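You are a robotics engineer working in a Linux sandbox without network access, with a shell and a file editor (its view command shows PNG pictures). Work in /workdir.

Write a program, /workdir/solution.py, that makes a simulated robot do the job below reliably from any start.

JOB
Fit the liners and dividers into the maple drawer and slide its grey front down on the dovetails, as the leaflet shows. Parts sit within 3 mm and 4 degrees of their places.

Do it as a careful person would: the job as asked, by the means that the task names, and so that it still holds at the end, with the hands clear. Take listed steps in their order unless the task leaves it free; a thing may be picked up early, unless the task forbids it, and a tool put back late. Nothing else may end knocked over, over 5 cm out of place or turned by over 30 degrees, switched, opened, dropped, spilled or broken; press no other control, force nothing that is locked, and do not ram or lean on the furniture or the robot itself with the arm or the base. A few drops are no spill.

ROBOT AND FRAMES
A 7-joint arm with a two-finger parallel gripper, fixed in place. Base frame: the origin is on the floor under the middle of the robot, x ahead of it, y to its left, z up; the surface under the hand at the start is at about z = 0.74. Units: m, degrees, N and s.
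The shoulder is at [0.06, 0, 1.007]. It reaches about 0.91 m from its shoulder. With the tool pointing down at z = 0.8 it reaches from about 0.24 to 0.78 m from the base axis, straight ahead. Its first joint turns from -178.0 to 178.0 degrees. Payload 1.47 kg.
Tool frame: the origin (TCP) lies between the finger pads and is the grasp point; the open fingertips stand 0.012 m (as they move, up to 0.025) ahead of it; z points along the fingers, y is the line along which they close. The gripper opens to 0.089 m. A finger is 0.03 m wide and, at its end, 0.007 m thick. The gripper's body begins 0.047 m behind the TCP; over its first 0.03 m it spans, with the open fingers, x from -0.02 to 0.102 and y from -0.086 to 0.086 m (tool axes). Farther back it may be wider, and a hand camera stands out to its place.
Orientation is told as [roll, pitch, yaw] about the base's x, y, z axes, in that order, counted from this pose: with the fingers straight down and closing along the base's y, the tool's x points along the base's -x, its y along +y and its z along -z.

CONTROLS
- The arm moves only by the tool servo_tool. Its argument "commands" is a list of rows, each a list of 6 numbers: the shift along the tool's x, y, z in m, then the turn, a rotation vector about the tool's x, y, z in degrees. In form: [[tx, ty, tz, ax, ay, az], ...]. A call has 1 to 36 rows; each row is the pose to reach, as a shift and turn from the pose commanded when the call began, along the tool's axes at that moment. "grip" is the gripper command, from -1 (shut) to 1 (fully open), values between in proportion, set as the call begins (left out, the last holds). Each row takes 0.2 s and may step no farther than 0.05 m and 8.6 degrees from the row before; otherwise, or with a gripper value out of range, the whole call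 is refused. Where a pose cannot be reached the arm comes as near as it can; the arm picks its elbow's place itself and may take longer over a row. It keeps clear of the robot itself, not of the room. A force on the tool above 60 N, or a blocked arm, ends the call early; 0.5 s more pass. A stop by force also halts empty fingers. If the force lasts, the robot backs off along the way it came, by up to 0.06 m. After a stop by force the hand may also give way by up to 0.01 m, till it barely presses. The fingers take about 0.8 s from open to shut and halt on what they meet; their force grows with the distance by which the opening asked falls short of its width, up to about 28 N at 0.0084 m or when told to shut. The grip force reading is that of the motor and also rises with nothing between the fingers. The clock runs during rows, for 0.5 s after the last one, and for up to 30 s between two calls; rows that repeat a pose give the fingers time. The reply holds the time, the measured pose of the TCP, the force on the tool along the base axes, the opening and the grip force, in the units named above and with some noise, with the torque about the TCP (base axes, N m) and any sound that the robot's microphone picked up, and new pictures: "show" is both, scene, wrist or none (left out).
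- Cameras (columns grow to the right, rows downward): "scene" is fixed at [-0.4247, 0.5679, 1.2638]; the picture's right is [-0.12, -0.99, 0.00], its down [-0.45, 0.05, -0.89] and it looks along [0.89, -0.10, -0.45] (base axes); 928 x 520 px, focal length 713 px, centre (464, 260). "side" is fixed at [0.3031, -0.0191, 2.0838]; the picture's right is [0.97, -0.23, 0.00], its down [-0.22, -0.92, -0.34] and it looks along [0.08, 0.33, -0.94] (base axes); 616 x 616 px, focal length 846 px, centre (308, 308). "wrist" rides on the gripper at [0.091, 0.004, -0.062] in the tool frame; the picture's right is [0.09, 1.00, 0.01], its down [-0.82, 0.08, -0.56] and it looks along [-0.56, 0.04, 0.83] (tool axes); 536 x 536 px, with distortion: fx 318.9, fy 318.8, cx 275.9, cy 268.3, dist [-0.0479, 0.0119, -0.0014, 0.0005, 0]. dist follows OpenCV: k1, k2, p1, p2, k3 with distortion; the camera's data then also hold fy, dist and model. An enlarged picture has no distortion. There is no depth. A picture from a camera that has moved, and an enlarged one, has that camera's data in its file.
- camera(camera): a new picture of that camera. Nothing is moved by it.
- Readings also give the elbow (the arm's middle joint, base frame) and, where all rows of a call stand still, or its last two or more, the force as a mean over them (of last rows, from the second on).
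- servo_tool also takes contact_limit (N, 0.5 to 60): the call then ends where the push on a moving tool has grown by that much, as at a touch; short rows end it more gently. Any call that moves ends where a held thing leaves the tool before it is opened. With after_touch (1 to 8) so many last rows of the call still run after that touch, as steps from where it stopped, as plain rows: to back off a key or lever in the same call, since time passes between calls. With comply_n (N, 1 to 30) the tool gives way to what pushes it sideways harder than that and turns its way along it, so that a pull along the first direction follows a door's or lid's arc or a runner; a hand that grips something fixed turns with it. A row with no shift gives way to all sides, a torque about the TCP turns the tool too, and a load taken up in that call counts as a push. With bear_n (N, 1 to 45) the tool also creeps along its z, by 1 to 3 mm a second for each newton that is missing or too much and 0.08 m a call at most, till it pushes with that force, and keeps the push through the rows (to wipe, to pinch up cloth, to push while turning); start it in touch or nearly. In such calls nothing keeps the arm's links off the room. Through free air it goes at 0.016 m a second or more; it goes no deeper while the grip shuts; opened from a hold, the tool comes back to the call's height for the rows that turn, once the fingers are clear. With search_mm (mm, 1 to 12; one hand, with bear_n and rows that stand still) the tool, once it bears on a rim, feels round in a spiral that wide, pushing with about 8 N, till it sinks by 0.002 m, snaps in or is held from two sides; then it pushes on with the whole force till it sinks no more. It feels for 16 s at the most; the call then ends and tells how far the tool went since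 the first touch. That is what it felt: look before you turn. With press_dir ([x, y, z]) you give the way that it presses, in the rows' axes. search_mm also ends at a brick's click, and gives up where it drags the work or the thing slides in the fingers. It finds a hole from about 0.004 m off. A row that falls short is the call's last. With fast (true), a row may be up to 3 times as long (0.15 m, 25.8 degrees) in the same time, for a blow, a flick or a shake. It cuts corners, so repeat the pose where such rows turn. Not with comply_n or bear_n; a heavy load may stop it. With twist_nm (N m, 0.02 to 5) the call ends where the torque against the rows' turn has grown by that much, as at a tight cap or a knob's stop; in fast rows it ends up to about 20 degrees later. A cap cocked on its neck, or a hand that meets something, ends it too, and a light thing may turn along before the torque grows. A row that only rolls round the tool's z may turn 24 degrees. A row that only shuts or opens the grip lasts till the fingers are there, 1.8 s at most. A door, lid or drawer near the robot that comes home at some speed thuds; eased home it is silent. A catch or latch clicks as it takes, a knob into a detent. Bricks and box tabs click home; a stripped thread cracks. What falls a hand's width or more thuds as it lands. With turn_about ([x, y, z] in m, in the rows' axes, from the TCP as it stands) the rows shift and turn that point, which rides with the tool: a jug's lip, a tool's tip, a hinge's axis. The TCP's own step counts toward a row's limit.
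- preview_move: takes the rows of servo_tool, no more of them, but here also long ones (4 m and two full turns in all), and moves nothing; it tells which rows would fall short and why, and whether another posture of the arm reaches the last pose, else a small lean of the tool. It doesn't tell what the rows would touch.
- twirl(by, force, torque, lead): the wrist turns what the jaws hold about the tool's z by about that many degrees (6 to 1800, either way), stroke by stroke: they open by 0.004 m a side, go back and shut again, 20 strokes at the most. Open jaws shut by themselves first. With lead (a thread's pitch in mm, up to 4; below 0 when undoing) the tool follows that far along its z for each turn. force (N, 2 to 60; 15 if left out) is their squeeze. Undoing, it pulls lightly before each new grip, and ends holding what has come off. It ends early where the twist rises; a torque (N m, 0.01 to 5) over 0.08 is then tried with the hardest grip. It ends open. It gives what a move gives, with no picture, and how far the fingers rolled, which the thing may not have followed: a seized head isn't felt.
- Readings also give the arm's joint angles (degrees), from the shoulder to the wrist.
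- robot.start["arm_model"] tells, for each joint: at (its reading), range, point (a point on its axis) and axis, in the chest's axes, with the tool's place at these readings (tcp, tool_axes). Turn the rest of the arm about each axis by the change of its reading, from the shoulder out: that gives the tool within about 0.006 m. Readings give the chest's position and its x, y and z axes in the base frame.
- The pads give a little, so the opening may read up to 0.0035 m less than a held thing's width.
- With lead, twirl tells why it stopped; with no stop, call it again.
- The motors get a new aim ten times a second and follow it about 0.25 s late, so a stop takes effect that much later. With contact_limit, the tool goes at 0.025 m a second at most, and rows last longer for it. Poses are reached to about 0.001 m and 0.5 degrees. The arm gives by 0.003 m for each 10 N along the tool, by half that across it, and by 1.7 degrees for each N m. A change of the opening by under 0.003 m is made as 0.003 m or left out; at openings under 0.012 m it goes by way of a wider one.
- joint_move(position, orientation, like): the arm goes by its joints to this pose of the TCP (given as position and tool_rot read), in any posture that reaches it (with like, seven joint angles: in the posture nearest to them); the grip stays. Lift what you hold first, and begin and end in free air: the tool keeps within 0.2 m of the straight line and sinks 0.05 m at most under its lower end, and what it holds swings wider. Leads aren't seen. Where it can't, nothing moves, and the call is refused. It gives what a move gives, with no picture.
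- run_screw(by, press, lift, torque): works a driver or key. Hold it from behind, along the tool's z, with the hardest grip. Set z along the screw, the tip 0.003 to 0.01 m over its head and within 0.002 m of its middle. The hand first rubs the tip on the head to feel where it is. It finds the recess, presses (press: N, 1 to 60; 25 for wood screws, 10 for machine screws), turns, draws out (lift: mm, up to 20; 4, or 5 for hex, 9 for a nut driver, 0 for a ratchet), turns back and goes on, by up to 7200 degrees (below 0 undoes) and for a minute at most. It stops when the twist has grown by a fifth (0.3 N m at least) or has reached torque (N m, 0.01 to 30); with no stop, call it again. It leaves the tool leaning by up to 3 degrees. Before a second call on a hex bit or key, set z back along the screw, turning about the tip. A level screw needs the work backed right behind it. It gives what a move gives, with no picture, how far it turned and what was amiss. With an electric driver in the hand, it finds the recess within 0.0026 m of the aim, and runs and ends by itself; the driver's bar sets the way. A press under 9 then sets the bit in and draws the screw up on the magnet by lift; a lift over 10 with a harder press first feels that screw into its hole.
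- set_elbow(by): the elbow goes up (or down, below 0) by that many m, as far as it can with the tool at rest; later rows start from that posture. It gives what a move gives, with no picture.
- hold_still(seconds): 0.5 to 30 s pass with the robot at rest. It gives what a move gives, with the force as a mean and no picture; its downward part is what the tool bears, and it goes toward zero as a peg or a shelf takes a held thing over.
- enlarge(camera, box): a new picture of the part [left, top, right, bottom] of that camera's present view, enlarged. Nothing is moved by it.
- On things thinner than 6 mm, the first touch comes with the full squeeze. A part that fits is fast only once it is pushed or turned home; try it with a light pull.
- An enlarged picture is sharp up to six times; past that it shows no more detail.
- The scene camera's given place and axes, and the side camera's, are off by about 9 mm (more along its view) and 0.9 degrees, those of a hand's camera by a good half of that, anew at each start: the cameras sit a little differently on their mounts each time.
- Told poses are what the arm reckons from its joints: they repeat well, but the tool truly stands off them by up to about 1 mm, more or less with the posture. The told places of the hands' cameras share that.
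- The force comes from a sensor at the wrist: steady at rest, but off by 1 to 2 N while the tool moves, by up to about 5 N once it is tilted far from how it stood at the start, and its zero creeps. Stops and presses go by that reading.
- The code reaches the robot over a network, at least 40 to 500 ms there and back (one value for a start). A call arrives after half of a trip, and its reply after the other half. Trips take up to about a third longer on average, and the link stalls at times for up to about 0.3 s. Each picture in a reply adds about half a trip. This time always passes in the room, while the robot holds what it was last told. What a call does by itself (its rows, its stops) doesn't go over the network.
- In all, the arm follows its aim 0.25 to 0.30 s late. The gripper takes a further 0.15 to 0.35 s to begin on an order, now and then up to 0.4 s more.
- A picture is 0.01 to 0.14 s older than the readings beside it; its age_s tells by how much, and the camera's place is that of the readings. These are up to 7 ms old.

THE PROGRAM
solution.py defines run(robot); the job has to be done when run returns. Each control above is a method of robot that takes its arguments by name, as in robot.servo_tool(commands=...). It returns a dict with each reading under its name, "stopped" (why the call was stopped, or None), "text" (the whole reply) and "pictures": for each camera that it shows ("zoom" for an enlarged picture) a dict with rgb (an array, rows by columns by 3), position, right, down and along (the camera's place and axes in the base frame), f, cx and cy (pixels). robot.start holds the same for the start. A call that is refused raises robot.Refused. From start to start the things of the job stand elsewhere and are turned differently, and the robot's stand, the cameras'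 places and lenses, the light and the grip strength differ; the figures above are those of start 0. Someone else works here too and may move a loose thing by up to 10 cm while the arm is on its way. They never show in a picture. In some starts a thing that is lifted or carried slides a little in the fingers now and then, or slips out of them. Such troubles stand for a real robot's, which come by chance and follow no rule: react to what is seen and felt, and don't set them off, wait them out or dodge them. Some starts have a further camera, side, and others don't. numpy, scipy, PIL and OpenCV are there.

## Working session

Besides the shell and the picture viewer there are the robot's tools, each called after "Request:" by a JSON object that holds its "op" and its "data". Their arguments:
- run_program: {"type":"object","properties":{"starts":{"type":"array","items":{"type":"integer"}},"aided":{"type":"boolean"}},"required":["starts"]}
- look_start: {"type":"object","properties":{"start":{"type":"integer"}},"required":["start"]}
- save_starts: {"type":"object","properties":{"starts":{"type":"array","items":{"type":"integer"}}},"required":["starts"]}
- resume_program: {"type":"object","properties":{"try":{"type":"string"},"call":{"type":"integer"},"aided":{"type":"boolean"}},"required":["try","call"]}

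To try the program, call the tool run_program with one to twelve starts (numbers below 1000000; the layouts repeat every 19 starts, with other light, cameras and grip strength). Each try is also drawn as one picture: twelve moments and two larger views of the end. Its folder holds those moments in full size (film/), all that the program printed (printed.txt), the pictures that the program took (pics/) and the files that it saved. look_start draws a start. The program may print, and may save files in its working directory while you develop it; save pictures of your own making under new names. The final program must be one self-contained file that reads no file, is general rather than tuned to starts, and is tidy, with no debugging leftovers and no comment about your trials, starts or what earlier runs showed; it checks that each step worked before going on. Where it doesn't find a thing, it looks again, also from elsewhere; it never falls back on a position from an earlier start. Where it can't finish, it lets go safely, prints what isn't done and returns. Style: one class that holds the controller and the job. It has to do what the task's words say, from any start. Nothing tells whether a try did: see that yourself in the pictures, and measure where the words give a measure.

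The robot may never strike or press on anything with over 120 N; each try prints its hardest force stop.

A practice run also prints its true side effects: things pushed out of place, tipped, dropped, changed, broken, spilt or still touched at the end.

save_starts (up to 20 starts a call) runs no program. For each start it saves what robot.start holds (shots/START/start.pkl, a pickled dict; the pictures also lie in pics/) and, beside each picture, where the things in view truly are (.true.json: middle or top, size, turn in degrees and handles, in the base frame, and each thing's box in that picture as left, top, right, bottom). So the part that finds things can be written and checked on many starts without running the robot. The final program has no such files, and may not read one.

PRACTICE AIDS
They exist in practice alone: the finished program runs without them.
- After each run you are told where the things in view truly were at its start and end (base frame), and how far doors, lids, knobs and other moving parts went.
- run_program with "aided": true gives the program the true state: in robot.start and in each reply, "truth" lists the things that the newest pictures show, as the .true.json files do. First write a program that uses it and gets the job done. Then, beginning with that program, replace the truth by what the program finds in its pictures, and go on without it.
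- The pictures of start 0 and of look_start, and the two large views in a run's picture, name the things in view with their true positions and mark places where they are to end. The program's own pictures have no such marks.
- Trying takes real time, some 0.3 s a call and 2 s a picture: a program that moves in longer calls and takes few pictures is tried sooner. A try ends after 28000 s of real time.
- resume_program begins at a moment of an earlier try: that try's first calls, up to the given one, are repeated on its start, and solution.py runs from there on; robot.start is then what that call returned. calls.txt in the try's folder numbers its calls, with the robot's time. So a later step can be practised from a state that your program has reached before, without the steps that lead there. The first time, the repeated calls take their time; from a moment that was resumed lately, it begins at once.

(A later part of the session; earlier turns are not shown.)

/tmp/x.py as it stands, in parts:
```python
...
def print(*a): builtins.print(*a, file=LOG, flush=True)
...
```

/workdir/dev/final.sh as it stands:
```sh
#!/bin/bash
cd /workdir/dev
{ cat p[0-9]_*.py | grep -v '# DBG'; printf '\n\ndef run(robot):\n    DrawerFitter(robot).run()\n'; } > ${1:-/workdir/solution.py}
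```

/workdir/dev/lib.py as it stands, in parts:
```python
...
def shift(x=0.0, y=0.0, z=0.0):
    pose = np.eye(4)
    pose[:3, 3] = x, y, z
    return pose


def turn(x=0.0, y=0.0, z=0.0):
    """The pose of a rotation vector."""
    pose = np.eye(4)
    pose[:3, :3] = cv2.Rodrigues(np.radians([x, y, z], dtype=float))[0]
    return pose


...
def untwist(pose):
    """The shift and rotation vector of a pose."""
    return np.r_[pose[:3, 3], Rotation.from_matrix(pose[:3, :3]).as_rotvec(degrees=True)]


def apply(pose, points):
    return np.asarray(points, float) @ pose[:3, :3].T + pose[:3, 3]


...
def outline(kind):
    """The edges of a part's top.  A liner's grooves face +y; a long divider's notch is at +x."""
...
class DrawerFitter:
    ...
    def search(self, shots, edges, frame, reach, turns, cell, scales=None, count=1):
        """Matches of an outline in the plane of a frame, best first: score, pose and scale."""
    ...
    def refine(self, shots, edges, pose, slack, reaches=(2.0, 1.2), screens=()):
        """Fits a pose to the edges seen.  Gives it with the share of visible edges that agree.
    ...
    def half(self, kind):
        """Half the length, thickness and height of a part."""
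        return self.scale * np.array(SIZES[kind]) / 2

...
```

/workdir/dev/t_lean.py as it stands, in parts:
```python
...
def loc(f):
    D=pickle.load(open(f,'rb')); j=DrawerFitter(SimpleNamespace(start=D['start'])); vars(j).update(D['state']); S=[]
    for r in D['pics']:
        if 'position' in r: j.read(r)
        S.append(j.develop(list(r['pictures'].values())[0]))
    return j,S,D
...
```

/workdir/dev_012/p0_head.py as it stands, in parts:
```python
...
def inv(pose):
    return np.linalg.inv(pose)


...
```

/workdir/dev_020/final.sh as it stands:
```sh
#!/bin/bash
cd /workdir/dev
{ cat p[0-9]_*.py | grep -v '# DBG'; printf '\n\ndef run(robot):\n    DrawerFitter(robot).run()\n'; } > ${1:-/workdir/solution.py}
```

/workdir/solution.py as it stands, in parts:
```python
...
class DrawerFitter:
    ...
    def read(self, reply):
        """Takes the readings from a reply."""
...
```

```bash
cd /workdir; tail -8 runs/033_start41/log.txt | cut -c1-220; sed -n 1,505p dev/p5_stray.py
```

```text
     z 7.5 4 [-0.08 -0.18 -1.37] [0.03 0.03 0.01]
     z 7.5 3 [-0.12 -0.08 -0.47] [ 0.01  0.01 -0.  ]
     z 7.4 2 [ 0.37  0.16 -2.15] [ 0.   -0.04  0.  ]
     z 7.4 1 [ 0.3  -0.15 -2.65] [ 0.03 -0.02  0.  ]
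     z 7.4 0 [ 0.7   0.55 -4.13] [-0.01 -0.    0.01]
 stroked None [ 0.35 -0.28  3.17  0.11  0.   -0.03] 1.735382736283782
 locate 0 [0.36 2.86 0.18 0.33] 0.56 0.7
RESULT False

    # Finding a part that has gone astray

    def place(self, part):
        """A part's pose, whether it is loose or fitted."""
        return part.pose if part.seat is None else self.shell @ part.seat

    def cells(self, points):
        """Where points lie on a height map."""
        return (points[..., :2] - self.bench[:2, 3]) / MAP_CELL + MAP_SIZE / 2

    def above(self, heights, points):
        """How far points lie above a height map."""
        x, y = np.moveaxis((self.cells(points) + 0.5).astype(int).clip(0, MAP_SIZE - 1), -1, 0)
        return points[..., 2] - heights[y, x]

    def slot(self, part):
        """The frame on the floor of a part's slot, in the middle of its rack."""
        boards = [other.home for other in self.parts if other.kind in BOARDS]
        mates = sorted((inv(part.home) @ boards)[:, :2, 3], key=lambda mate: abs(mate[1]))
        middle = np.median([x for x, _ in mates[:4]])
        return part.home @ shift(middle, 0, -2 * self.half(part.kind)[2])

    def relief(self):
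        """A height map of the table, the shell, the racks and the parts whose places are known."""
        handle = self.place(self.parts[-1]) @ shift(0, *(self.scale * np.array(HANDLE[1:])))
        blocks = [(self.shell, block) for block in SHELL_BLOCKS]
        blocks.append((handle, (0, HANDLE[0], 0, 8, 5)))
        for part in self.parts:
            slot, (length, thickness, _) = self.slot(part), SIZES[part.kind]
            blocks += [(slot, block) for block in RACK_BLOCKS.get(part.kind, RACK_BLOCKS["board"])]
            if not part.astray:
                blocks.append((self.place(part), (0, length / 2, 0, thickness / 2, 0)))
        tops = []
        for frame, (x0, x1, y0, y1, z) in blocks:
            corners = self.scale * np.array([(x0, y0, z), (x1, y0, z), (x1, y1, z), (x0, y1, z)])
            tops += [apply(frame, corners * (u, v, 1)) for u, v in product((1, -1), repeat=2)]
        table = self.shell[2, 3] - SHELL_HEIGHT * self.scale
        heights = np.full((MAP_SIZE, MAP_SIZE), table, np.float32)
        for top in sorted(tops, key=lambda top: top[0, 2]):
            cv2.fillConvexPoly(heights, np.round(self.cells(top)).astype(np.int32), top[0, 2])
        return heights

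    def horizon(self, heights, eye):
        """The map of the lowest heights that are in sight of a place and clear of known things."""
        heights = cv2.dilate(heights, np.ones((3, 3))) + 2
        lowest = heights
        for share in np.arange(0.01, 0.3, 0.01):
            matrix = np.c_[(1 - share) * np.eye(2), share * self.cells(eye)]
            nearer = cv2.warpAffine(heights, matrix, heights.shape, flags=cv2.WARP_INVERSE_MAP)
            lowest = np.maximum(lowest, (nearer - share * eye[2]) / (1 - share))
        return lowest.astype(np.float32)

    def known_edges(self, shot):
        """The pieces of edge that the shell and the parts in known places may show in a shot."""
        parts = [(part.kind, self.place(part)) for part in self.parts if not part.astray]
        bodies = [(self.shell, prism(rim_edges(), HEIGHT + SUNK))]
        bodies += [(pose, prism(outline(kind), SIZES[kind][2])) for kind, pose in parts]
        pieces = np.concatenate([apply(pose, chop(edges, 16, 0) * self.scale)
                                 for pose, edges in bodies])
        return pieces[~self.screened(shot, pieces.mean(axis=1), parts, -1)]

    @staticmethod
    def straight_edges(shot):
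        """The ends of the clear straight edges in a picture, the longest first."""
        layers = cv2.split((255 * (np.nan_to_num(shot.image) / 255) ** 0.6).astype(np.uint8))
        detector = cv2.createLineSegmentDetector(cv2.LSD_REFINE_STD, 0.8, 0.8, 0.8)
        found = [detector.detect(layer)[0] for layer in layers[::2]]
        found = [lines.reshape(-1, 2, 2) for lines in found if lines is not None]
        ends = np.concatenate([[np.eye(2)]] + found)
        along = ends[:, 1:] - ends[:, :1]
        length = norm(along[:, 0], axis=1)
        spots = ends[:, :1] + np.linspace(0, 1, 9)[:, None] * along
        across = 2 * along[..., ::-1] * (1, -1) / length[:, None, None]
        left, right = (cv2.remap(shot.image, np.float32(spots + side), None, cv2.INTER_LINEAR) + 20
                       for side in (across, -across))
        contrast = np.abs(np.log(left.mean(axis=1) / right.mean(axis=1))).max(axis=1)
        x, y = ends.mean(axis=1).astype(int).clip(0, shot.size - 1).T
        clear = shot.valid[y, x] & (contrast > CONTRAST) & (length > 7)
        return ends[clear][np.argsort(-length[clear])]

    def sketch(self, shot, heights):
        """Adds to a shot what it can see, its straight edges, and the distance to unknown ones."""
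        shot.camera = shot.told @ self.correction
        shot.horizon = self.horizon(heights, shot.camera[:3, 3])
        finite = np.uint8(np.isfinite(shot.image[..., 0]))
        shot.valid = cv2.erode(finite, np.ones((7, 7)), borderValue=0) > 0
        ends = self.straight_edges(shot)
        known = pixels(shot, apply(inv(shot.camera), self.known_edges(shot)))
        pixel = (shot.camera[2, 3] - self.shell[2, 3]) / shot.focal[0]
        found, shot.known = np.zeros((2, DIRECTIONS, *shot.valid.shape), np.uint8)
        for layers, lines, width in ((found, ends, 1), (shot.known, known, int(2 / pixel) + 1)):
            for (a, b), k in product(lines, (0, 1)):
                layer = layers[int(heading(b - a) % 180 * DIRECTIONS / 180 + k) % DIRECTIONS]
                cv2.line(layer, *np.round([a, b]).astype(int).tolist(), 1, width)
        shot.gaps = np.float16([pixel * cv2.distanceTransform(layer, cv2.DIST_L2, 3).clip(0, 99)
                                for layer in np.uint8(found <= shot.known)])
        shot.lines = rays_through(shot, ends[:400]) @ shot.camera[:3, :3].T

    def support(self, shots, pieces, blur, facing=lambda eye: 1.0):
        """In what share of the sketched shots each piece of edge shows, and in what it should."""
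        middle, along = pieces.mean(axis=-2), unit(pieces[..., 1, :] - pieces[..., 0, :])
        total, count = 0.0, 0.0
        for shot in shots:
            eye, ends = shot.camera[:3, 3], pixels(shot, apply(inv(shot.camera), pieces))
            x, y = np.moveaxis((ends.mean(axis=-2) + 0.5).astype(int).clip(0, shot.size - 1), -1, 0)
            angle = heading(np.moveaxis(ends[..., 1, :] - ends[..., 0, :], -1, 0))
            spot = np.round(angle * DIRECTIONS / 180).astype(int) % DIRECTIONS, y, x
            broadside = np.minimum(3 * (1 - (along * unit(middle - eye)).sum(axis=-1) ** 2), 1)
            in_sight = self.above(shot.horizon, middle) > 0
            due = facing(eye) * broadside * in_sight * (1 - 0.7 * shot.known[spot])
            closeness = np.exp(-0.5 * (np.float32(shot.gaps[spot]) / blur) ** 2)
            total = total + due * shot.valid[y, x] * closeness
            count = count + due * np.maximum(shot.valid[y, x], 0.2)
        return total / len(shots), count / len(shots)

    def strange_lines(self, shots, longest):
        """Straight edges in space that belong to nothing known, the clearest first."""
        lines, span = [np.empty((0, 2, 3))], SHELL_HEIGHT + 5 + self.headroom
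        for a, b in combinations(shots, 2):
            eye, normals = a.camera[:3, 3], np.cross(b.lines[:, 0], b.lines[:, 1])
            depth = (normals @ (b.camera[:3, 3] - eye)) / (a.lines @ normals.T + 1e-12)
            ends = eye + np.moveaxis(depth, 2, 0)[..., None] * a.lines
            length = norm(ends[:, :, 1] - ends[:, :, 0], axis=-1)
            sight = ends.mean(axis=2) - b.camera[:3, 3]
            between = (np.cross(b.lines[:, :1], sight) * np.cross(sight, b.lines[:, 1:])).sum(-1)
            low = (np.abs(ends[..., 2] - self.shell[2, 3]) < span).all(axis=-1)
            lines.append(ends[(between > 0) & low & (length > 20) & (length < longest + 5)])
        lines = np.concatenate(lines)
        lines = lines[self.off_leaflet(lines.mean(axis=1)) > 3]
        along = lines[:, 1:] - lines[:, :1]
        points = lines[:, :1] + np.linspace(0, 1, 7)[:, None] * along
        total, count = self.support(shots, np.stack([points[:, :-1], points[:, 1:]], axis=2), 0.8)
        scores = total.sum(axis=1) / (count.sum(axis=1) + 2) * norm(along[:, 0], axis=1) ** 0.1
        return lines[best_apart(scores, lines.mean(axis=1), 6, 60)]

    def evidence(self, shots, kind, poses, pieces, blur):
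        """The support for pieces of a part's edges at each pose of its middle, and their places."""
        middle = pieces.mean(axis=1)
        outward = np.sign(middle) * (np.abs(middle) > self.half(kind) - 0.01)
        turns, places = poses[:, :3, :3], poses[:, None, :3, 3]

        def facing(eye):
            """An edge between two faces that are both in sight counts for less."""
            faces = (((eye - places) @ turns - middle) * outward > 0).sum(axis=-1)
            return np.array([0, 1, 0.4])[faces]

        placed = pieces.reshape(-1, 3) @ turns.transpose(0, 2, 1) + places
        placed = placed.reshape(len(poses), -1, 2, 3)
        return *self.support(shots, placed, blur, facing), placed.mean(axis=2)

    def rate(self, shots, heights, kind, poses, blur):
        """How well the shots bear out all four sides of a part, for each pose of its middle."""
        pieces, half = wire_frame(kind) * self.scale, self.half(kind)
        total, count, points = self.evidence(shots, kind, poses, pieces, blur)
        rims = np.transpose([way * pieces[..., axis].mean(axis=1) > half[axis] - 0.01
                             for axis, way in product((0, 2), (1, -1))])
        rims = rims / rims.sum(axis=0)
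        shares = (total @ rims + 0.05) / (count @ rims + 0.1)
        clear = self.above(heights, points)
        buried = ((clear < -3) | (self.off_leaflet(points) < -4)).mean(axis=1)
        afloat = np.clip(clear.min(axis=1) - 6, 0, 20)
        return np.exp(np.log(shares).mean(axis=1)) - 2 * buried - 0.02 * afloat

    def polish(self, shots, heights, kind, pose, blurs):
        """Improves a pose of a part's middle, round by round.  Gives its rating and the pose."""
        rng, length = np.random.default_rng(0), SIZES[kind][0]
        spread = np.diag([length / 40, 0.6, 0.6, 2, 80 / length, 80 / length]) ** 2 * blurs[0] ** 2
        for blur in blurs:
            steps = rng.multivariate_normal(np.zeros(6), spread, 100)
            poses = pose @ np.array([twist(step) for step in steps])
            best = steps[np.argsort(-self.rate(shots, heights, kind, poses, blur))[:12]]
            pose, spread = pose @ twist(best.mean(axis=0)), (spread + best.T @ best / len(best)) / 2
        return self.rate(shots, heights, kind, pose[None], blurs[-1])[0], pose

    def poses_along(self, kind, a, b):
        """Poses of a part's middle at which one of its long edges runs through two points."""
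        (x, y, z), length = self.half(kind), norm(b - a)
        slope = np.degrees(np.arcsin((a - b)[2] / length))
        frame = shift(*(a + b) / 2) @ turn(z=heading(b - a)) @ turn(y=slope)
        rolls = [turn(x=roll) @ shift(0, side, z) for roll in range(0, 360, 6) for side in (y, -y)]
        slides = np.linspace(-1, 1, 3 + int((2 * x - length) / 25)) * (x - length / 2)
        return np.concatenate([frame @ shift(slide) @ rolls for slide in slides])

    def spot(self, shots, kind):
        """The likeliest poses of a stray part's middle, with their ratings, the best first."""
        heights = self.relief()
        for shot in shots:
            self.sketch(shot, heights)
        heights, guesses = cv2.erode(heights, np.ones((5, 5))), []
        for a, b in self.strange_lines(shots, 2 * self.half(kind)[0]):
            poses = self.poses_along(kind, a, b)
            scores = self.rate(shots, heights, kind, poses, 2.0)
            guesses.append((scores.max(), poses[scores.argmax()]))
        rough, fine = np.geomspace(2.5, 0.8, 12), np.geomspace(2, 0.8, 20)
        guesses = [self.polish(shots, heights, kind, pose, rough)
                   for _, pose in ranked(guesses)[:20]]
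        quarters = (0, 90) if kind == "short divider" else (0,)
        guesses += [self.polish(shots, heights, kind, pose @ turn(y=quarter), fine)
                    for _, pose in ranked(guesses)[:3] for quarter in quarters]
        return ranked(guesses)

    def right_way_up(self, shots, kind, pose):
        """The pose of a divider's middle, turned over if its notches show on the wrong edge."""
        if kind not in NOTCHES:
            return pose
        places, edge = NOTCHES[kind]
        _, y, z = self.half(kind) * (1, 1, edge)
        cuts = self.scale * np.add.outer(places, (-GROOVE / 2, GROOVE / 2)).ravel()
        cheek = [(y, 0), (y, z), (-y, z), (-y, 0)]
        lines = np.concatenate([sides(cheek, x)[:3, :, [2, 0, 1]] for x in cuts])
        poses = np.array([pose, pose @ turn(x=180)])
        total, count, _ = self.evidence(shots, kind, poses, chop(lines, 12, 1), 1.0)
        print(' way up', (total - 0.4 * count).sum(axis=1))  # DBG
        return poses[(total - 0.4 * count).sum(axis=1).argmax()]

    def examine(self, kind, pose):
        """Looks closely from all round at a part with its middle here.  Gives rating and pose."""
        shots = self.views(level(pose), AROUND, (self.half(kind)[0] + 25, 50))[1::2]
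        score, pose = (self.spot(shots, kind) + [(0.0, pose)])[0]
        print(' examine', round(score, 2), untwist(inv(self.bench) @ pose), 'call', self.robot.n)  # DBG
        return score, self.right_way_up(shots, kind, pose)

    def hunt(self, kind):
        """Searches outward from where a part was last.  Yields likely poses of its middle."""
        first, doubtful = (inv(self.bench) @ self.last_seen)[:2, 3], []
        others = product((-90, 90), range(-450, 451, 180))
        for x, y in [first] + sorted(others, key=lambda spot: norm(spot - first)):
            guesses = self.spot(self.views(self.bench @ shift(x, y, -20), AROUND, (125, 125)), kind)
            guesses = [guess for guess in guesses if guess[0] > 0.45]
            places = np.array([pose[:3, 3] for _, pose in guesses])
            for k in best_apart(np.array([score for score, _ in guesses]), places, 40, 2):
                print(' guess', (round(x), round(y)), round(guesses[k][0], 2), untwist(inv(self.bench) @ guesses[k][1]))  # DBG
                score, pose = self.examine(kind, guesses[k][1])
                if score > 0.65:
                    yield pose
                elif score > 0.56:
                    doubtful.append((score, pose))
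        for _, pose in ranked(doubtful)[:4]:
            yield pose

    # Standing a stray part up again

    def free_slots(self, part):
        """The empty slots in which the hand has room, the nearest to a part's own first."""
        slots = [self.slot(other) for other in self.parts
                 if other.kind in BOARDS and (other is part or other.seat is not None)]
        loose = [other.pose for other in self.parts if other is not part and other.seat is None]
        slots = [slot for slot in slots if not self.crowded(slot)
                 and all(abs((inv(slot) @ pose)[1, 3]) > 15 for pose in loose)]
        return sorted(slots, key=lambda slot: norm((slot - part.home)[:3, 3]))

    def bridges(self, part):
        """Frames across the shell's corners, in which a board that is due next may rest."""
        if part.kind not in BOARDS or part.kind != self.steps_left()[0][0]:
            return []
        corners = self.scale * np.array(rectangle(SHELL_X - 34, SHELL_Y - 34))
        frames = [self.shell @ shift(x, y) @ turn(z=way + 45 * np.sign(x * y))
                  for (x, y), way in product(corners, (90, -90))]
        return [frame for frame in frames
                if self.off_leaflet(apply(frame, lattice(135, 25))).min() > 0]

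    def stands(self, part):
        """Poses of a part's middle at which it can be set down: upright, on its end, and flat."""
        x, y, z = self.half(part.kind)
        short, bridges = part.kind == "short divider", self.bridges(part)
        posts, post_height = ((0,), 0) if short else ((-62, 62), POST)
        slots = [slot @ turn(z=way) for slot in self.free_slots(part)[:4]
                 for way in range(0, 360, 45 if short else 180)]
        beds = [slot @ shift(z=post_height * self.scale) for slot in slots]
        beds += [bridge @ shift(slide) for bridge in bridges for slide in (-25, 25)]
        upright = [floor @ shift(z=z) @ turn(x=tip) for floor in slots + bridges
                   for tip in ((0,) if part.kind in NOTCHES else (0, 180))]
        on_end = [slot @ shift(at * self.scale, 0, x) @ turn(y=tip)
                  for slot, at, tip in product(slots, posts, (90, -90))]
        flat = [bed @ shift(z=y) @ turn(x=tip) for bed in beds for tip in (90, -90)]
        return upright, on_end, flat

    def has_room(self, heights, tool, opening):
        """Whether the hand, opened this far, is clear of all that is known on its way to a pose."""
        points = hand(round(opening))
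        return all(self.above(heights, apply(tool @ shift(z=-back), points)).min() > 0
                   for back in (0, BACK / 2, BACK))

    def in_reach(self, tool):
        """Whether the arm can come down to a pose in one posture.  Its elbow may bend far."""
        poses = tool, shift(z=60) @ tool @ shift(z=-BACK), self.overhead(tool, HIGH)
        joints, awkward = zip(*(self.posture(pose, easy_bend=158) for pose in poses))
        return (max(awkward) < 40 and awkward[0] < 15 and np.ptp(joints, axis=0).max() < 130
                and all(self.leaflet_gap(pose) > 0 for pose in poses))

    def hold_costs(self, kind, spots, facing):
        """How poor a hold is at each spot on a part: too little pad on it, or the hand's body."""
        pad = list(product(np.arange(-14, 15, 2.0), [0], np.arange(-14, 22.1, 1.5)))
        touching = (np.abs(spots[:, None] + apply(facing, pad)) < self.half(kind)).all(axis=2)
        costs = 1000 / (3.0 * touching.sum(axis=1) + 1)
        wood = (wire_frame(kind).reshape(-1, 3) * self.scale - spots[:, None]) @ facing[:3, :3]
        for low, high in np.array(BODY_BOXES):
            costs += 100 * ((wood > low - 8) & (wood < high + 8)).all(axis=2).any(axis=1)
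        return costs

    def holds(self, heights, kind, middle, play):
        """Yields ways to take a part here: cost, the tool's pose on its middle, and the width held.

        The fingers must have room when they are open by play more than that width.
        """
        frames = turn(), turn(x=90), turn(y=90) @ turn(x=90)
        for frame, angle, way in product(frames, range(0, 360, 15), (0, 180)):
            facing = frame @ turn(y=angle) @ turn(z=way)
            (x, y, z), lean = np.abs(self.half(kind) @ frame[:3, :3]), tilt(middle @ facing)
            if 2 * y > 60 or lean > 56 or not self.in_reach(middle @ facing):
                continue
            for along in np.linspace(-x, x, 7 + int(x / 10)):
                tips = apply(frame, [(along, 0, deep) for deep in np.arange(-z - 12, z + 12)])
                spots = tips - 22 * facing[:3, 2]
                costs = self.hold_costs(kind, spots, facing) + (along / 25) ** 2 + (lean / 25) ** 2
                for k in np.argsort(costs)[:np.sum(costs < 35)]:
                    hold = shift(*spots[k]) @ facing
                    if self.has_room(heights, middle @ hold, 2 * y + play):
                        yield costs[k], hold, 2 * y
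                        break

    def transfers(self, heights, kind, middle, goals, play):
        """Yields where a part can be carried, with hold and width: easy and low goals first."""
        options = [(cost + (tilt(goal @ hold) / 25) ** 2 + goal[2, 3] / 5, k, hold, width)
                   for cost, hold, width in self.holds(heights, kind, middle, play)
                   for k, goal in enumerate(goals) if tilt(goal @ hold) < 80]
        served = set()
        for _, k, hold, width in sorted(options, key=lambda option: option[0]):
            if (k not in served and self.has_room(heights, shift(z=-4) @ goals[k] @ hold, width + 8)
                    and self.in_reach(goals[k] @ hold) and self.in_reach(middle @ hold)):
                served.add(k)
                yield goals[k], hold, width

    def plans(self, heights, kind, middle, stages, play=6):
        """Yields lists of transfers that take a part to a goal of each stage in turn."""
        for first in islice(self.transfers(heights, kind, middle, stages[0], play), 12):
            for rest in self.plans(heights, kind, first[0], stages[1:]) if stages[1:] else [[]]:
                yield [first] + rest

    def plan_rescue(self, heights, part, middle, play=6):
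        """The fewest transfers that stand a part upright, or none at all."""
        upright, on_end, flat = self.stands(part)
        for stages in [upright], [on_end, upright], [flat, upright], [flat, on_end, upright]:
            for plan in self.plans(heights, part.kind, middle, stages, play):
                return plan
        return []

    def drags(self, heights, kind, middle):
        """Yields the shifts that are open to a fallen part, short and edgewise ones first."""
        wood = apply(middle, wire_frame(kind) * self.scale)
        ground = cv2.erode(heights, np.ones((7, 7)))
        lowest = min(self.above(ground, wood).min(), 0) - 3
        bounds = np.maximum(np.abs(apply(inv(self.bench), middle[:3, 3])) + 1, (110, 350, 0))
        ways = [(level(middle) @ turn(z=way))[:3, 0] for way in range(0, 360, 45)]
        drags = [length * way for length in (20, 45, 75, 110) for way in ways]
        drags.sort(key=lambda drag: norm(drag) + 150 * abs(unit(drag) @ middle[:3, 1]))
        for drag in drags:
            swept = np.array([wood + share * drag for share in np.linspace(0, 1, 20)])
            end = apply(inv(self.bench), middle[:3, 3] + drag)
            if (self.above(ground, swept).min() > lowest and (np.abs(end) < bounds).all()
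                    and self.off_leaflet(wood + drag).min() > 0):
                yield drag

    def touchdown(self, heights, kind, middle, drag):
        """A pose of the shut fingers on a part, near its middle, with room all along a shift."""
        wood = apply(middle, list(product(*(np.linspace(-h, h, int(h)) for h in self.half(kind)))))
        frame = shift(*middle[:3, 3]) @ turn(z=heading(drag))
        rolls = [turn(z=roll) @ TOOL_DOWN for roll in (0, 180, 90, 270)]
        rolls = [roll for roll in rolls if self.in_reach(shift(z=FINGERTIP) @ frame @ roll)]
        spots = sorted(product(range(0, 81, 8), range(-21, 22, 3)), key=norm)
        for spot, roll in product(spots, rolls):
            tool = frame @ shift(*spot) @ roll
            x, y, z = apply(inv(tool), wood).T
            under = z[(np.abs(x) < 11) & (np.abs(y) < 3)]
            if len(under):
                tool = tool @ shift(z=under.min() + 2 - FINGERTIP)
                path = [shift(*(share * drag)) @ tool for share in np.linspace(0, 1, 9)]
                if (all(self.has_room(heights, pose, 0) for pose in path)
                        and self.in_reach(tool) and self.in_reach(path[-1])):
                    return tool
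        return None

    def stroke(self, tool, drag):
        """Bears lightly on a part with the shut fingers, at this pose, and draws it along."""
        print(' nudge', (drag @ self.bench[:3, :3])[:2].round(), 'call', self.robot.n)  # DBG
        self.travel(shift(z=40) @ tool, HIGH, grip=-0.97)
        zero, strokes = self.poise(self.aim), max(int(norm(drag) / 15), 1)
        stride = shift(*(drag / strokes))
        for _ in range(strokes):
            if not (self.lower(tool[2, 3] - 6, zero, 4, 1.5)
                    and self.move(stride @ self.aim, step=3, rest=0, contact_limit=8)):
                break
        print(' stroked', self.reply['stopped'], self.wrench - zero, self.tool[2, 3] - tool[2, 3])  # DBG
        self.last_seen = self.tool
        self.move(shift(z=50) @ self.aim)

    def nudge(self, heights, part, middle):
        """Draws a part to where the fingers can get round it.  Tells whether it found a way."""
        for drag in self.drags(heights, part.kind, middle):
            tool = self.touchdown(heights, part.kind, middle, drag)
            if tool is not None and self.plan_rescue(heights, part, shift(*drag) @ middle):
                self.stroke(tool, drag)
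                return True
        return False

    def straighten(self, part, top):
        """Draws the top of a leaning part back over its slot.  Tells whether the hand had room."""
        x, _, z = self.half(part.kind)
        drag = -1.1 * (inv(part.pose) @ top)[1, 3] * part.pose[:3, 1]
        for along in (0, 0.7 * x, -0.7 * x):
            tool = self.touchdown(self.relief(), part.kind, top @ shift(along, 0, -z), drag)
            if tool is not None:
                self.stroke(tool, drag)
                return True
        return False

    def reach_for(self, heights, tool, width):
        """Takes the open fingers round a fallen part.  Where they are stopped, they draw back."""
        play = next((gap for gap in (36, 20, 12) if self.has_room(heights, tool, width + gap)), 6)
        back = tool @ shift(z=-BACK)
        self.travel(shift(z=40) @ back, HIGH, grip=grip(width + play))
        if self.move(back, step=4, rest=0, contact_limit=8):
            zero = self.poise(back)
            for _ in range(5):
                if (self.move(tool, step=2.5, rest=0, contact_limit=3)
                        or norm((self.feel(self.aim) - zero)[:3]) > 1.5):
                    break
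        print(' approach', round(tilt(tool)), play, round(width), 'short', round(norm((self.aim - tool)[:3, 3]), 1), self.joints, 'call', self.robot.n)  # DBG
        if norm((self.aim - tool)[:3, 3]) > 4:
            self.move(self.aim @ shift(z=-BACK))
            return False
        if not np.allclose(self.aim, tool):
            self.feel(self.aim @ shift(z=-1.5))
        return True

    def carry(self, kind, middle, goal):
        """Carries the held part from one pose of its middle to another, or else back."""
        wood = wire_frame(kind) * self.scale
        height = max(norm(apply(self.held, wood), axis=-1).max() + 70, LOW + 20)
        self.move(shift(z=55) @ self.aim, step=4)
        try:
            self.set_down(goal, height)
            middle = goal
        finally:
            if self.held is not None:
                self.set_down(middle, height)
            self.headroom = max(apply(middle, wood)[..., 2].max() - self.shell[2, 3] - 50, 0.0)
            self.rise(HIGH)

    def stand_up(self, part, middle):
        """Stands a fallen part upright, or draws it into the open.  Tells whether it could."""
        heights = cv2.dilate(self.relief(), np.ones((3, 3))) + 0.5
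        plan = (self.plan_rescue(heights, part, middle)
                or self.plan_rescue(heights, part, middle, play=-2))
        for goal, hold, width in plan:
            if not self.reach_for(heights, middle @ hold, width):
                break
            self.clasp(middle, width, SIZES[part.kind])
            self.carry(part.kind, middle, goal)
            middle = goal
            if goal is plan[-1][0]:
                part.pose = level(goal) @ shift(z=self.half(part.kind)[2])
                return True
        return self.nudge(heights, part, middle)

    def match(self, shots, part, lean):
        """How clearly the shots show a part in its slot at this lean, and its pose there."""
        (half, _, z), edges = self.half(part.kind), outline(part.kind)
        ways = (0,) if part.kind == "front" else (0, 180)
        turns = np.add.outer(ways, np.linspace(-1, 1, 7) * np.degrees(1.5 / half)).ravel()
        frame = part.pose @ shift(z=-2 * z) @ turn(x=lean) @ shift(z=2 * z)
        score, pose, _ = self.search(shots, edges, frame, (40, z / 5 if lean else 3), turns, 0.5)[0]
        pose, agree = self.refine(shots, edges, pose, (2, 2, 2, 0, 0, 2), (1.5, 1.0))
        print(' locate', lean, untwist(inv(part.pose) @ pose)[[0, 1, 2, 5]], round(score, 2), round(agree, 2))  # DBG
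        return score + agree, shift(z=(frame - pose)[2, 3]) @ pose

    def locate(self, part, leans=(SLOT_LEAN, -SLOT_LEAN)):
        """Looks whether a part stands about where it was, rights it if it leans, and notes it."""
        away = self.crowded(part.pose)
        spots = [(way * 35, way * 10 - 15 * away if away else way * 30, 220) for way in (1, -1)]
        shots = self.views(part.pose, spots, (self.half(part.kind)[0] + 35, 25))
        score, pose = self.match(shots, part, 0)
        if score > 1.35:
            part.pose, part.astray = pose, False
            return True
        for score, pose in ranked(self.match(shots, part, lean) for lean in leans):
            if score > 1.15 and self.straighten(part, pose):
                return self.locate(part, ())
        return False

    def retrieve(self, part):
        """Finds a part that has gone astray and, if it has fallen, stands it up again.

        The fingers can't span the front when it lies flat, so that is only looked for in its rack.
        """
        for _ in range(6):
            if self.locate(part):
                return
            if part.kind != "front":
                self.set_grip(THICK)
                if not any(self.stand_up(part, middle) for middle in self.hunt(part.kind)):
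                    break
                self.watch_shell()
        raise LookupError(f"the {part.kind} has fallen and could not be stood up again")
```

```bash
cd /workdir/dev; cat getlocs.py; cat t_lean.py; ls ../locs | wc -l; grep -n "def search" -A32 p2_vision.py p3_survey.py | cut -c1-140
```

```text
from off import *
for f in sorted(glob.glob(f'/workdir/runs/{sys.argv[1]}_*/log.pkl')):
    run=f.split('/')[-2]; f=open(f,'rb'); st=pickle.load(f); n=0; cur=None
    st['pictures']={'wrist':st['pictures']['wrist']}
    while True:
        try: t,c,kw,r,s=pickle.load(f)
        except Exception: break
        if 'locate/views' in t:
            if cur is None: cur=dict(start=st,state=s,pics=[],truth=[],n=n)
            if r and r.get('pictures'): cur['pics'].append(r)
        elif cur: pickle.dump(cur,open(f'/workdir/locs/{run}_{cur["n"]}.pkl','wb')); cur=None
        n+=1
from off import *
def loc(f):
    D=pickle.load(open(f,'rb')); j=DrawerFitter(SimpleNamespace(start=D['start'])); vars(j).update(D['state']); S=[]
    for r in D['pics']:
        if 'position' in r: j.read(r)
        S.append(j.develop(list(r['pictures'].values())[0]))
    return j,S,D
if __name__=='__main__':
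  for f in sorted(glob.glob('/workdir/locs/*.pkl')):
    j,S,D=loc(f); P=[p for p in j.parts if p.astray][:1]
    if '026_start16' in f: P.append(j.parts[6])
    for part in P:
        half, edges = j.half(part.kind)[0], outline(part.kind); h=2*j.half(part.kind)[2]
        ways = (0,) if part.kind == "front" else (0, 180)
        turns = np.add.outer(ways, np.linspace(-1, 1, 7) * np.degrees(1.5 / half)).ravel(); o=[]
        for lean in (0,14,-14):
            base=part.pose@shift(z=-h)@turn(x=lean)@shift(z=h+abs(lean)/14)
            score,pose,_=j.search(S,edges,base,(40,3),turns,0.5)[0]
            pose,agree=j.refine(S,edges,pose,(2,2,0,0,0,2),(1.5,1.0)); o.append('%.2f+%.2f%s'%(score,agree,'*' if score+agree>1.3 else ' '))
        T=[t for r in D['pics'] for t in r.get('truth',[]) if part.kind in t['name']]
        t=min(T,key=lambda t:norm(apply(inv(part.pose),1000*np.array(t['centre']))[:2])) if T else None
        print(f.split('start')[1][:-4],part.kind[:5],*o,t and (t.get('tilt'),apply(inv(part.pose),1000*np.array(t['centre'])).round()))
61
p2_vision.py:125:    def search(self, shots, edges, frame, reach, turns, cell, scales=None, count=1):
p2_vision.py-126-        """Matches of an outline in the plane of a frame, best first: score, pose and scale."""
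p2_vision.py-127-        scales = [self.scale] if scales is None else scales
p2_vision.py-128-        reach = np.ceil(np.broadcast_to(reach, 2) / cell).astype(int)
p2_vision.py-129-        size = (np.abs(edges[..., :2]).max(axis=(0, 1)) * max(scales) / cell).astype(int) + 4
p2_vision.py-130-        plain, matches = inner_lines(edges), []
p2_vision.py-131-        for angle in turns:
p2_vision.py-132-            turned = frame @ turn(z=angle)
p2_vision.py-133-            maps = self.edge_maps(shots, turned, reach + size, cell)
p2_vision.py-134-            for scale in scales:
p2_vision.py-135-                scores = self.outline_scores(maps, edges * scale, reach, cell)
p2_vision.py-136-                if cell < 2:
p2_vision.py-137-                    scores -= 0.7 * self.outline_scores(maps, plain * scale, reach, cell)
p2_vision.py-138-                for _ in range(count):
p2_vision.py-139-                    _, score, _, spot = cv2.minMaxLoc(scores)
p2_vision.py-140-                    matches.append((score, turned @ shift(*((spot - reach) * cell)), scale))
p2_vision.py-141-                    cv2.rectangle(scores, (spot - size).tolist(), (spot + size).tolist(), -1.0, -1)
p2_vision.py-142-        return ranked(matches)
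p2_vision.py-143-
p2_vision.py-144-    def trace(self, shot, pieces, reach):
p2_vision.py-145-        """Looks for pieces of edge near where they are expected.
p2_vision.py-146-
p2_vision.py-147-        Gives which ones were found, a ray to each, and which ones were in full view.
p2_vision.py-148-        """
p2_vision.py-149-        camera = shot.told @ self.correction
p2_vision.py-150-        middle, along = pieces.mean(axis=1), pieces[:, 1] - pieces[:, 0]
p2_vision.py-151-        sight = middle - camera[:3, 3]
p2_vision.py-152-        across = np.cross(along, sight)
p2_vision.py-153-        pixel = np.maximum(sight @ camera[:3, 2], 10.0) / shot.focal[0]
p2_vision.py-154-        across *= (pixel / norm(across, axis=1))[:, None]
p2_vision.py-155-        limit = np.clip(reach / pixel, 1.5, 40.0)
p2_vision.py-156-        steps = np.arange(-np.ceil(limit.max()) - 3, np.ceil(limit.max()) + 3.1, 0.5)
p2_vision.py-157-        points = middle[:, None] + np.linspace(-0.5, 0.5, 9)[:, None] * along[:, None]
```

```bash
cd /workdir/dev; cat tail_lean.py; mkdir -p ../locs_old; ls ../locs | sed 's/_[0-9]*.pkl//' | sort | uniq -c | tr '\n' ' '; time python3 getlocs.py 033; ls ../locs | grep 033 | wc -l; df -h /workdir | tail -1
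```

```text
def run(robot):
    spy = Spy(robot); j = spy.j = DrawerFitter(spy)
    rng = np.random.default_rng(int(robot.start['pictures']['wrist']['rgb'].sum()))
    j.survey(); j.hunt = lambda kind: []
    crowded = [p for p in j.parts if p.kind in BOARDS and j.crowded(p.pose)]
    boards = [p for p in j.parts if p.kind in BOARDS and not j.crowded(p.pose)]
    shorts = [p for p in j.parts if p.kind == 'short divider']
    todo = [(boards[rng.integers(len(boards))], rng.choice([1, -1])), (shorts[rng.integers(4)], 1), (shorts[rng.integers(4)], -1), (j.parts[-1], -1), (j.parts[-1], 1)]
    todo += [(p, s) for p in crowded for s in (1, -1)]
    res = []
    for part, side in todo:
        part.astray = True; home = part.pose
        part.pose = home @ shift(y=side * (3 + j.half(part.kind)[2] * (0.45 if 'short' in part.kind else 0.35)))
        ok = j.straighten(part, home); part.pose = home
        j.rise(200)
        T = [t for t in spy.camera(camera='scene')['truth'] + spy.camera(camera='wrist')['truth'] if part.kind in t['name']]
        t = min(T, key=lambda t: norm(apply(inv(part.pose), 1000 * np.array(t['centre']))[:2])) if T else {}
        print('TIPPED', part.kind, side, j.crowded(home), ok, t.get('tilt'))
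        ok = j.locate(part); res.append((part.kind[:5], t.get('tilt'), ok)); print('RESULT', ok)
        part.astray = False
    j.rise()
    builtins.print('END', spy.n, res)
      2 026_start11       1 026_start16       3 026_start6       6 030_start41       4 030_start48       1 030_start49       1 030_start53       2 030_start65       3 030_start81       5 030_start84      10 031_start1      10 031_start16       6 031_start41       7 031_start8 44
/dev/vda        252G  7.7G   74G  10% /
real	0m0.973s
user	0m0.620s
sys	0m0.290s
```

```bash
cd /workdir/dev; cat > t_lean2.py <<'E'
from t_lean import *
for f in sorted(glob.glob('/workdir/locs/*.pkl')):
    j,S,D=loc(f); P=[p for p in j.parts if p.astray][:1]
    for part in P:
        (half,_,z), edges = j.half(part.kind), outline(part.kind)
        ways = (0,) if part.kind == "front" else (0, 180)
        turns = np.add.outer(ways, np.linspace(-1, 1, 7) * np.degrees(1.5 / half)).ravel(); o=[]; v=[]
        for R in (3,5):
            score,pose,_=j.search(S[:2],edges,part.pose,(40,R),turns,0.5)[0]
            pose,agree=j.refine(S[:2],edges,pose,(2,2,2,0,0,2),(1.5,1.0)); d=untwist(inv(part.pose)@pose)
            o.append('%.2f y%.1f z%.1f%s'%(score+agree,d[1],d[2],'*' if score+agree>1.35 else ' ')); v.append(score+agree)
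        T=[t for r in D['pics'] for t in r.get('truth',[]) if part.kind in t['name']]
        t=min(T,key=lambda t:norm(apply(inv(part.pose),1000*np.array(t['centre']))[:2])) if T else None
        if abs(v[0]-v[1])>0.03 or 1.1<v[0]<1.42:
            print(f.split('/')[-1][:-4],part.kind[:5],*o,t and (t.get('tilt'),apply(inv(part.pose),1000*np.array(t['centre'])).round(1)))
E
time python3 t_lean2.py
```

```text
026_start6_187 side  0.55 y3.6 z3.8  0.51 y-5.5 z-0.3  (90, array([29.3, 32.4,  2.3]))
026_start6_59 side  0.70 y-4.0 z1.4  0.83 y-3.9 z1.4  (0, array([ -0.3,  77.4, -23.7]))
030_start41_335 short 1.16 y-7.5 z-23.0  1.46 y-13.1 z-54.8* (0, array([-75.8,   3.2, -24.6]))
030_start41_381 short 1.15 y-5.5 z-19.5  1.40 y-11.3 z-54.9* (20, array([-74.4,  -2.4, -25.6]))
030_start41_457 short 1.01 y-3.4 z14.8  1.32 y-2.3 z16.4  None
030_start41_550 short 0.73 y4.0 z-0.4  1.03 y-4.8 z-2.5  None
030_start81_418 short 1.19 y-5.8 z-16.7  1.22 y-5.7 z-16.2  (90, array([ 43.6,  -0.4, -21.8]))
030_start84_593 short 1.15 y-5.9 z-12.7  1.34 y-5.9 z-12.4  (90, array([206.2, 228.5, -47.2]))
031_start16_117 short 0.88 y3.3 z-1.8  1.20 y4.8 z1.4  (20, array([  0.3,  -5.9, -24.6]))
031_start16_150 front 0.91 y-3.1 z6.5  1.02 y-4.3 z-0.3  (14, array([ -0.1, -23.5, -54.8]))
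031_start16_199 cross 1.25 y0.7 z31.9  1.25 y0.7 z31.9  (15, array([  0.9,  -3.5, -24.8]))
031_start16_86 short 1.22 y-3.8 z-0.6  1.16 y-3.8 z-0.9  (20, array([  0.6,   6.1, -24.7]))
031_start1_104 short 0.81 y2.8 z0.2  1.46 y-4.4 z1.4* (20, array([ -0.2,  -6.1, -22.6]))
031_start1_135 front 0.87 y-3.8 z0.9  0.99 y-3.8 z0.8  (14, array([ -0.7, -22. , -50.9]))
031_start1_73 short 1.13 y1.8 z-1.8  1.33 y4.4 z0.3  (20, array([  0.4,   5. , -22.9]))
031_start41_117 short 0.89 y4.4 z1.0  1.35 y-6.4 z-4.8  (20, array([  0.2,  -6.7, -26.1]))
031_start41_55 long  0.51 y-3.3 z-1.1  0.60 y-5.7 z0.1  (15, array([ -0.4,   3.1, -25.1]))
031_start41_86 short 1.21 y-4.5 z-4.8  1.27 y-4.5 z-4.4  (20, array([  0.8,   6. , -25.8]))
031_start41_98 short 1.11 y3.2 z-0.9  1.54 y5.5 z-1.6* (9, array([  0.8,   1.9, -24.8]))
031_start8_121 short 0.98 y-5.7 z0.0  1.07 y-4.8 z-0.5  (20, array([  0.1,  -4.8, -22.1]))
031_start8_55 long  0.44 y-2.6 z0.3  0.58 y-4.9 z1.2  (15, array([ -1.2,   3.3, -21.5]))
031_start8_88 short 1.11 y-6.1 z0.2  1.36 y-13.3 z-57.0* (20, array([ -1.5,   6.2, -22.3]))
033_start16_100 short 1.36 y-2.6 z2.9* 1.36 y-2.6 z2.9* (20, array([  0.9,   6. , -25.4]))
033_start16_138 short 1.10 y-5.0 z1.6  1.45 y-4.6 z0.8* (20, array([  0.6,  -5.8, -25.2]))
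033_start16_231 cross 1.17 y0.2 z14.2  1.17 y0.2 z14.2  (15, array([  2.1,   4.3, -25.1]))
033_start16_279 cross 1.34 y1.4 z15.4  1.34 y1.4 z15.4  (15, array([  0.9,  -1.6, -25.1]))
033_start41_103 short 1.26 y-4.5 z-3.3  1.31 y-4.4 z-3.0  (20, array([  1.1,   6.1, -26.2]))
033_start41_141 short 1.23 y6.6 z30.7  1.29 y6.5 z29.4  (20, array([  0.4,  -5.7, -26.4]))
033_start41_262 side  1.18 y1.2 z-2.4  1.18 y1.2 z-2.4  (15, array([  0.1,  -2.6, -24.1]))
033_start41_284 side  1.53 y3.5 z-0.0* 1.62 y3.5 z0.0* (0, array([  0.4,   2.5, -24.1]))
033_start41_62 long  0.53 y-3.3 z0.0  0.58 y-5.8 z0.3  (15, array([  0.7,   3.8, -24.9]))
033_start87_133 short 0.78 y-5.0 z-0.9  1.24 y-13.2 z-55.5  (20, array([  0.6,  -5.8, -22.2]))
033_start87_176 front 0.89 y-3.6 z0.0  0.92 y-3.6 z-0.0  (13, array([ -0.3, -21.8, -50. ]))
033_start87_281 cross 1.33 y1.3 z8.5  1.33 y1.3 z8.5  (15, array([  0.7,  -2.2, -22.1]))
033_start87_57 long  0.39 y-2.8 z0.5  0.59 y-5.1 z1.1  (15, array([  1.2,   3.8, -22.1]))
033_start87_95 short 1.12 y-5.4 z0.3  1.40 y-13.0 z-55.8* (20, array([ -0.6,   5.3, -22. ]))
033_start8_125 short 1.13 y-4.4 z-1.0  1.38 y5.0 z-0.1* (20, array([ -0.7,   5.9, -22.5]))
033_start8_163 short 0.81 y-5.3 z0.7  1.14 y-4.5 z-2.3  (20, array([ -0.6,  -5.7, -22.3]))
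033_start8_62 long  0.71 y-0.7 z-2.9  0.53 y-4.9 z0.3  (15, array([  1. ,   3. , -21.6]))
real	0m20.242s
user	0m19.881s
sys	0m0.232s
```

```bash
cd /workdir/dev; cat > t_lean3.py <<'E'
from t_lean import *
rows=[]
for f in sorted(glob.glob('/workdir/locs/*.pkl')):
    j,S,D=loc(f); P=[p for p in j.parts if p.astray][:1]
    for part in P:
        (half,_,z), edges = j.half(part.kind), outline(part.kind)
        ways = (0,) if part.kind == "front" else (0, 180)
        turns = np.add.outer(ways, np.linspace(-1, 1, 7) * np.degrees(1.5 / half)).ravel(); o=[]
        for lean in (0,14,-14):
            frame = part.pose @ shift(z=-2 * z) @ turn(x=lean) @ shift(z=2 * z)
            score,pose,_=j.search(S[:2],edges,frame,(40,z/5 if lean else 3),turns,0.5)[0]
            pose,agree=j.refine(S[:2],edges,pose,(2,2,2,0,0,2),(1.5,1.0)); d=(frame-pose)[2,3]
            if score+agree>(1.15 if lean else 1.35): o.append((lean,round(score+agree,2),round(d,1)))
        T=[t for r in D['pics'] for t in r.get('truth',[]) if part.kind in t['name']]
        t=min(T,key=lambda t:norm(apply(inv(part.pose),1000*np.array(t['centre']))[:2])) if T else None
        if any(abs(x[2])>3 for x in o): print(f.split('/')[-1][:-4],part.kind[:5],o,t and (t.get('tilt'),apply(inv(part.pose),1000*np.array(t['centre'])).round()))
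        rows+=o
print(len(rows))
E
time python3 t_lean3.py | sed 's/np.float64//g'
```

```text
030_start41_335 short [(-14, (1.48), (34.4))] (0, array([-76.,   3., -25.]))
030_start41_457 short [(14, (1.37), (1.1)), (-14, (1.32), (31.7))] None
030_start41_550 short [(14, (1.19), (2.1)), (-14, (1.32), (33.3))] None
030_start48_745 short [(0, (1.57), (3.2)), (14, (1.21), (16.0))] (0, array([ -3.,  -0., -24.]))
030_start48_825 short [(0, (1.64), (2.0)), (14, (1.23), (22.8)), (-14, (1.43), (3.0))] (0, array([  9.,  -1., -23.]))
030_start49_460 short [(0, (1.49), (2.3)), (-14, (1.2), (37.8))] (0, array([ -2.,   0., -23.]))
030_start65_328 short [(0, (1.69), (0.8)), (-14, (1.51), (49.5))] (0, array([ 20.,   0., -22.]))
030_start84_593 short [(14, (1.23), (32.9))] (90, array([206., 229., -47.]))
030_start84_647 short [(0, (1.67), (1.6)), (14, (1.47), (8.1))] (180, array([  1.,  -0., -23.]))
031_start16_129 short [(0, (1.69), (1.7)), (-14, (1.48), (28.8))] (0, array([  1.,   1., -25.]))
031_start16_98 short [(0, (1.65), (1.7)), (-14, (1.47), (11.9))] (0, array([  0.,  -1., -25.]))
031_start1_104 short [(14, (1.4), (-0.8)), (-14, (1.26), (29.6))] (20, array([ -0.,  -6., -23.]))
031_start1_116 short [(0, (1.63), (2.5)), (14, (1.18), (3.6))] (0, array([  0.,   1., -23.]))
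031_start1_73 short [(14, (1.24), (37.7)), (-14, (1.62), (1.5))] (20, array([  0.,   5., -23.]))
031_start1_85 short [(0, (1.71), (1.5)), (-14, (1.33), (5.8))] (0, array([  1.,  -1., -23.]))
031_start41_117 short [(14, (1.24), (0.7)), (-14, (1.26), (31.6))] (20, array([  0.,  -7., -26.]))
031_start8_121 short [(14, (1.34), (-1.8)), (-14, (1.28), (46.9))] (20, array([  0.,  -5., -22.]))
031_start8_134 short [(0, (1.59), (0.8)), (-14, (1.35), (54.7))] (0, array([ -0.,   2., -21.]))
031_start8_147 front [(0, (1.43), (1.2)), (-14, (1.3), (-3.3))] (0, array([ -1., -14., -50.]))
033_start16_100 short [(0, (1.36), (-2.9)), (14, (1.24), (-23.7)), (-14, (1.6), (2.4))] (20, array([  1.,   6., -25.]))
033_start16_117 short [(0, (1.64), (0.7)), (-14, (1.43), (5.7))] (0, array([ -1.,  -1., -25.]))
033_start16_138 short [(14, (1.45), (1.1)), (-14, (1.27), (28.8))] (20, array([  1.,  -6., -25.]))
033_start16_160 short [(0, (1.69), (2.2)), (-14, (1.47), (29.2))] (0, array([  1.,   1., -25.]))
033_start41_103 short [(-14, (1.51), (12.6))] (20, array([  1.,   6., -26.]))
033_start41_163 short [(0, (1.58), (3.2)), (-14, (1.36), (33.5))] (0, array([  1.,   0., -25.]))
033_start87_155 short [(0, (1.62), (2.9)), (-14, (1.33), (-31.6))] (0, array([  0.,   1., -22.]))
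033_start87_95 short [(14, (1.25), (37.1)), (-14, (1.66), (-1.3))] (20, array([ -1.,   5., -22.]))
033_start8_125 short [(14, (1.37), (36.2)), (-14, (1.35), (0.6))] (20, array([ -1.,   6., -23.]))
033_start8_142 short [(0, (1.46), (0.7)), (-14, (1.31), (51.9))] (0, array([ -2.,  -1., -22.]))
033_start8_163 short [(14, (1.35), (-1.8)), (-14, (1.5), (50.7))] (20, array([ -1.,  -6., -22.]))
135
real	0m27.869s
user	0m27.438s
sys	0m0.715s
```

```bash
cd /workdir/dev; python3 - <<'E'
s=open('p5_stray.py').read()
old="        return score + agree, shift(z=(frame - pose)[2, 3]) @ pose\n"
new="        drift = (pose - frame)[2, 3]\n        return score + agree * (abs(drift) < 15), shift(z=-drift) @ pose\n"
assert s.count(old)==1
open('p5_stray.py','w').write(s.replace(old,new))
E
cd /workdir; dev/final.sh; cp solution.py final_034.py; mkdir -p dev_034; cp dev/p[0-9]_*.py dev_034/; wc -l solution.py; awk 'length>100' solution.py | wc -l; grep -n "print(\|DBG\|robot\.n\|open(" solution.py; python3 -m pyflakes solution.py 2>&1 | head; python3 -c "import solution"
```

```text
1856 solution.py
0
1833:                print(f"Starting over with the {steps[0][0]}: {error}.")
1849:            print(f"Stopped: {error}.")
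1850:            print("Not fitted:", ", ".join(step[0] for step in self.steps_left()))
python3.13: No module named pyflakes
```

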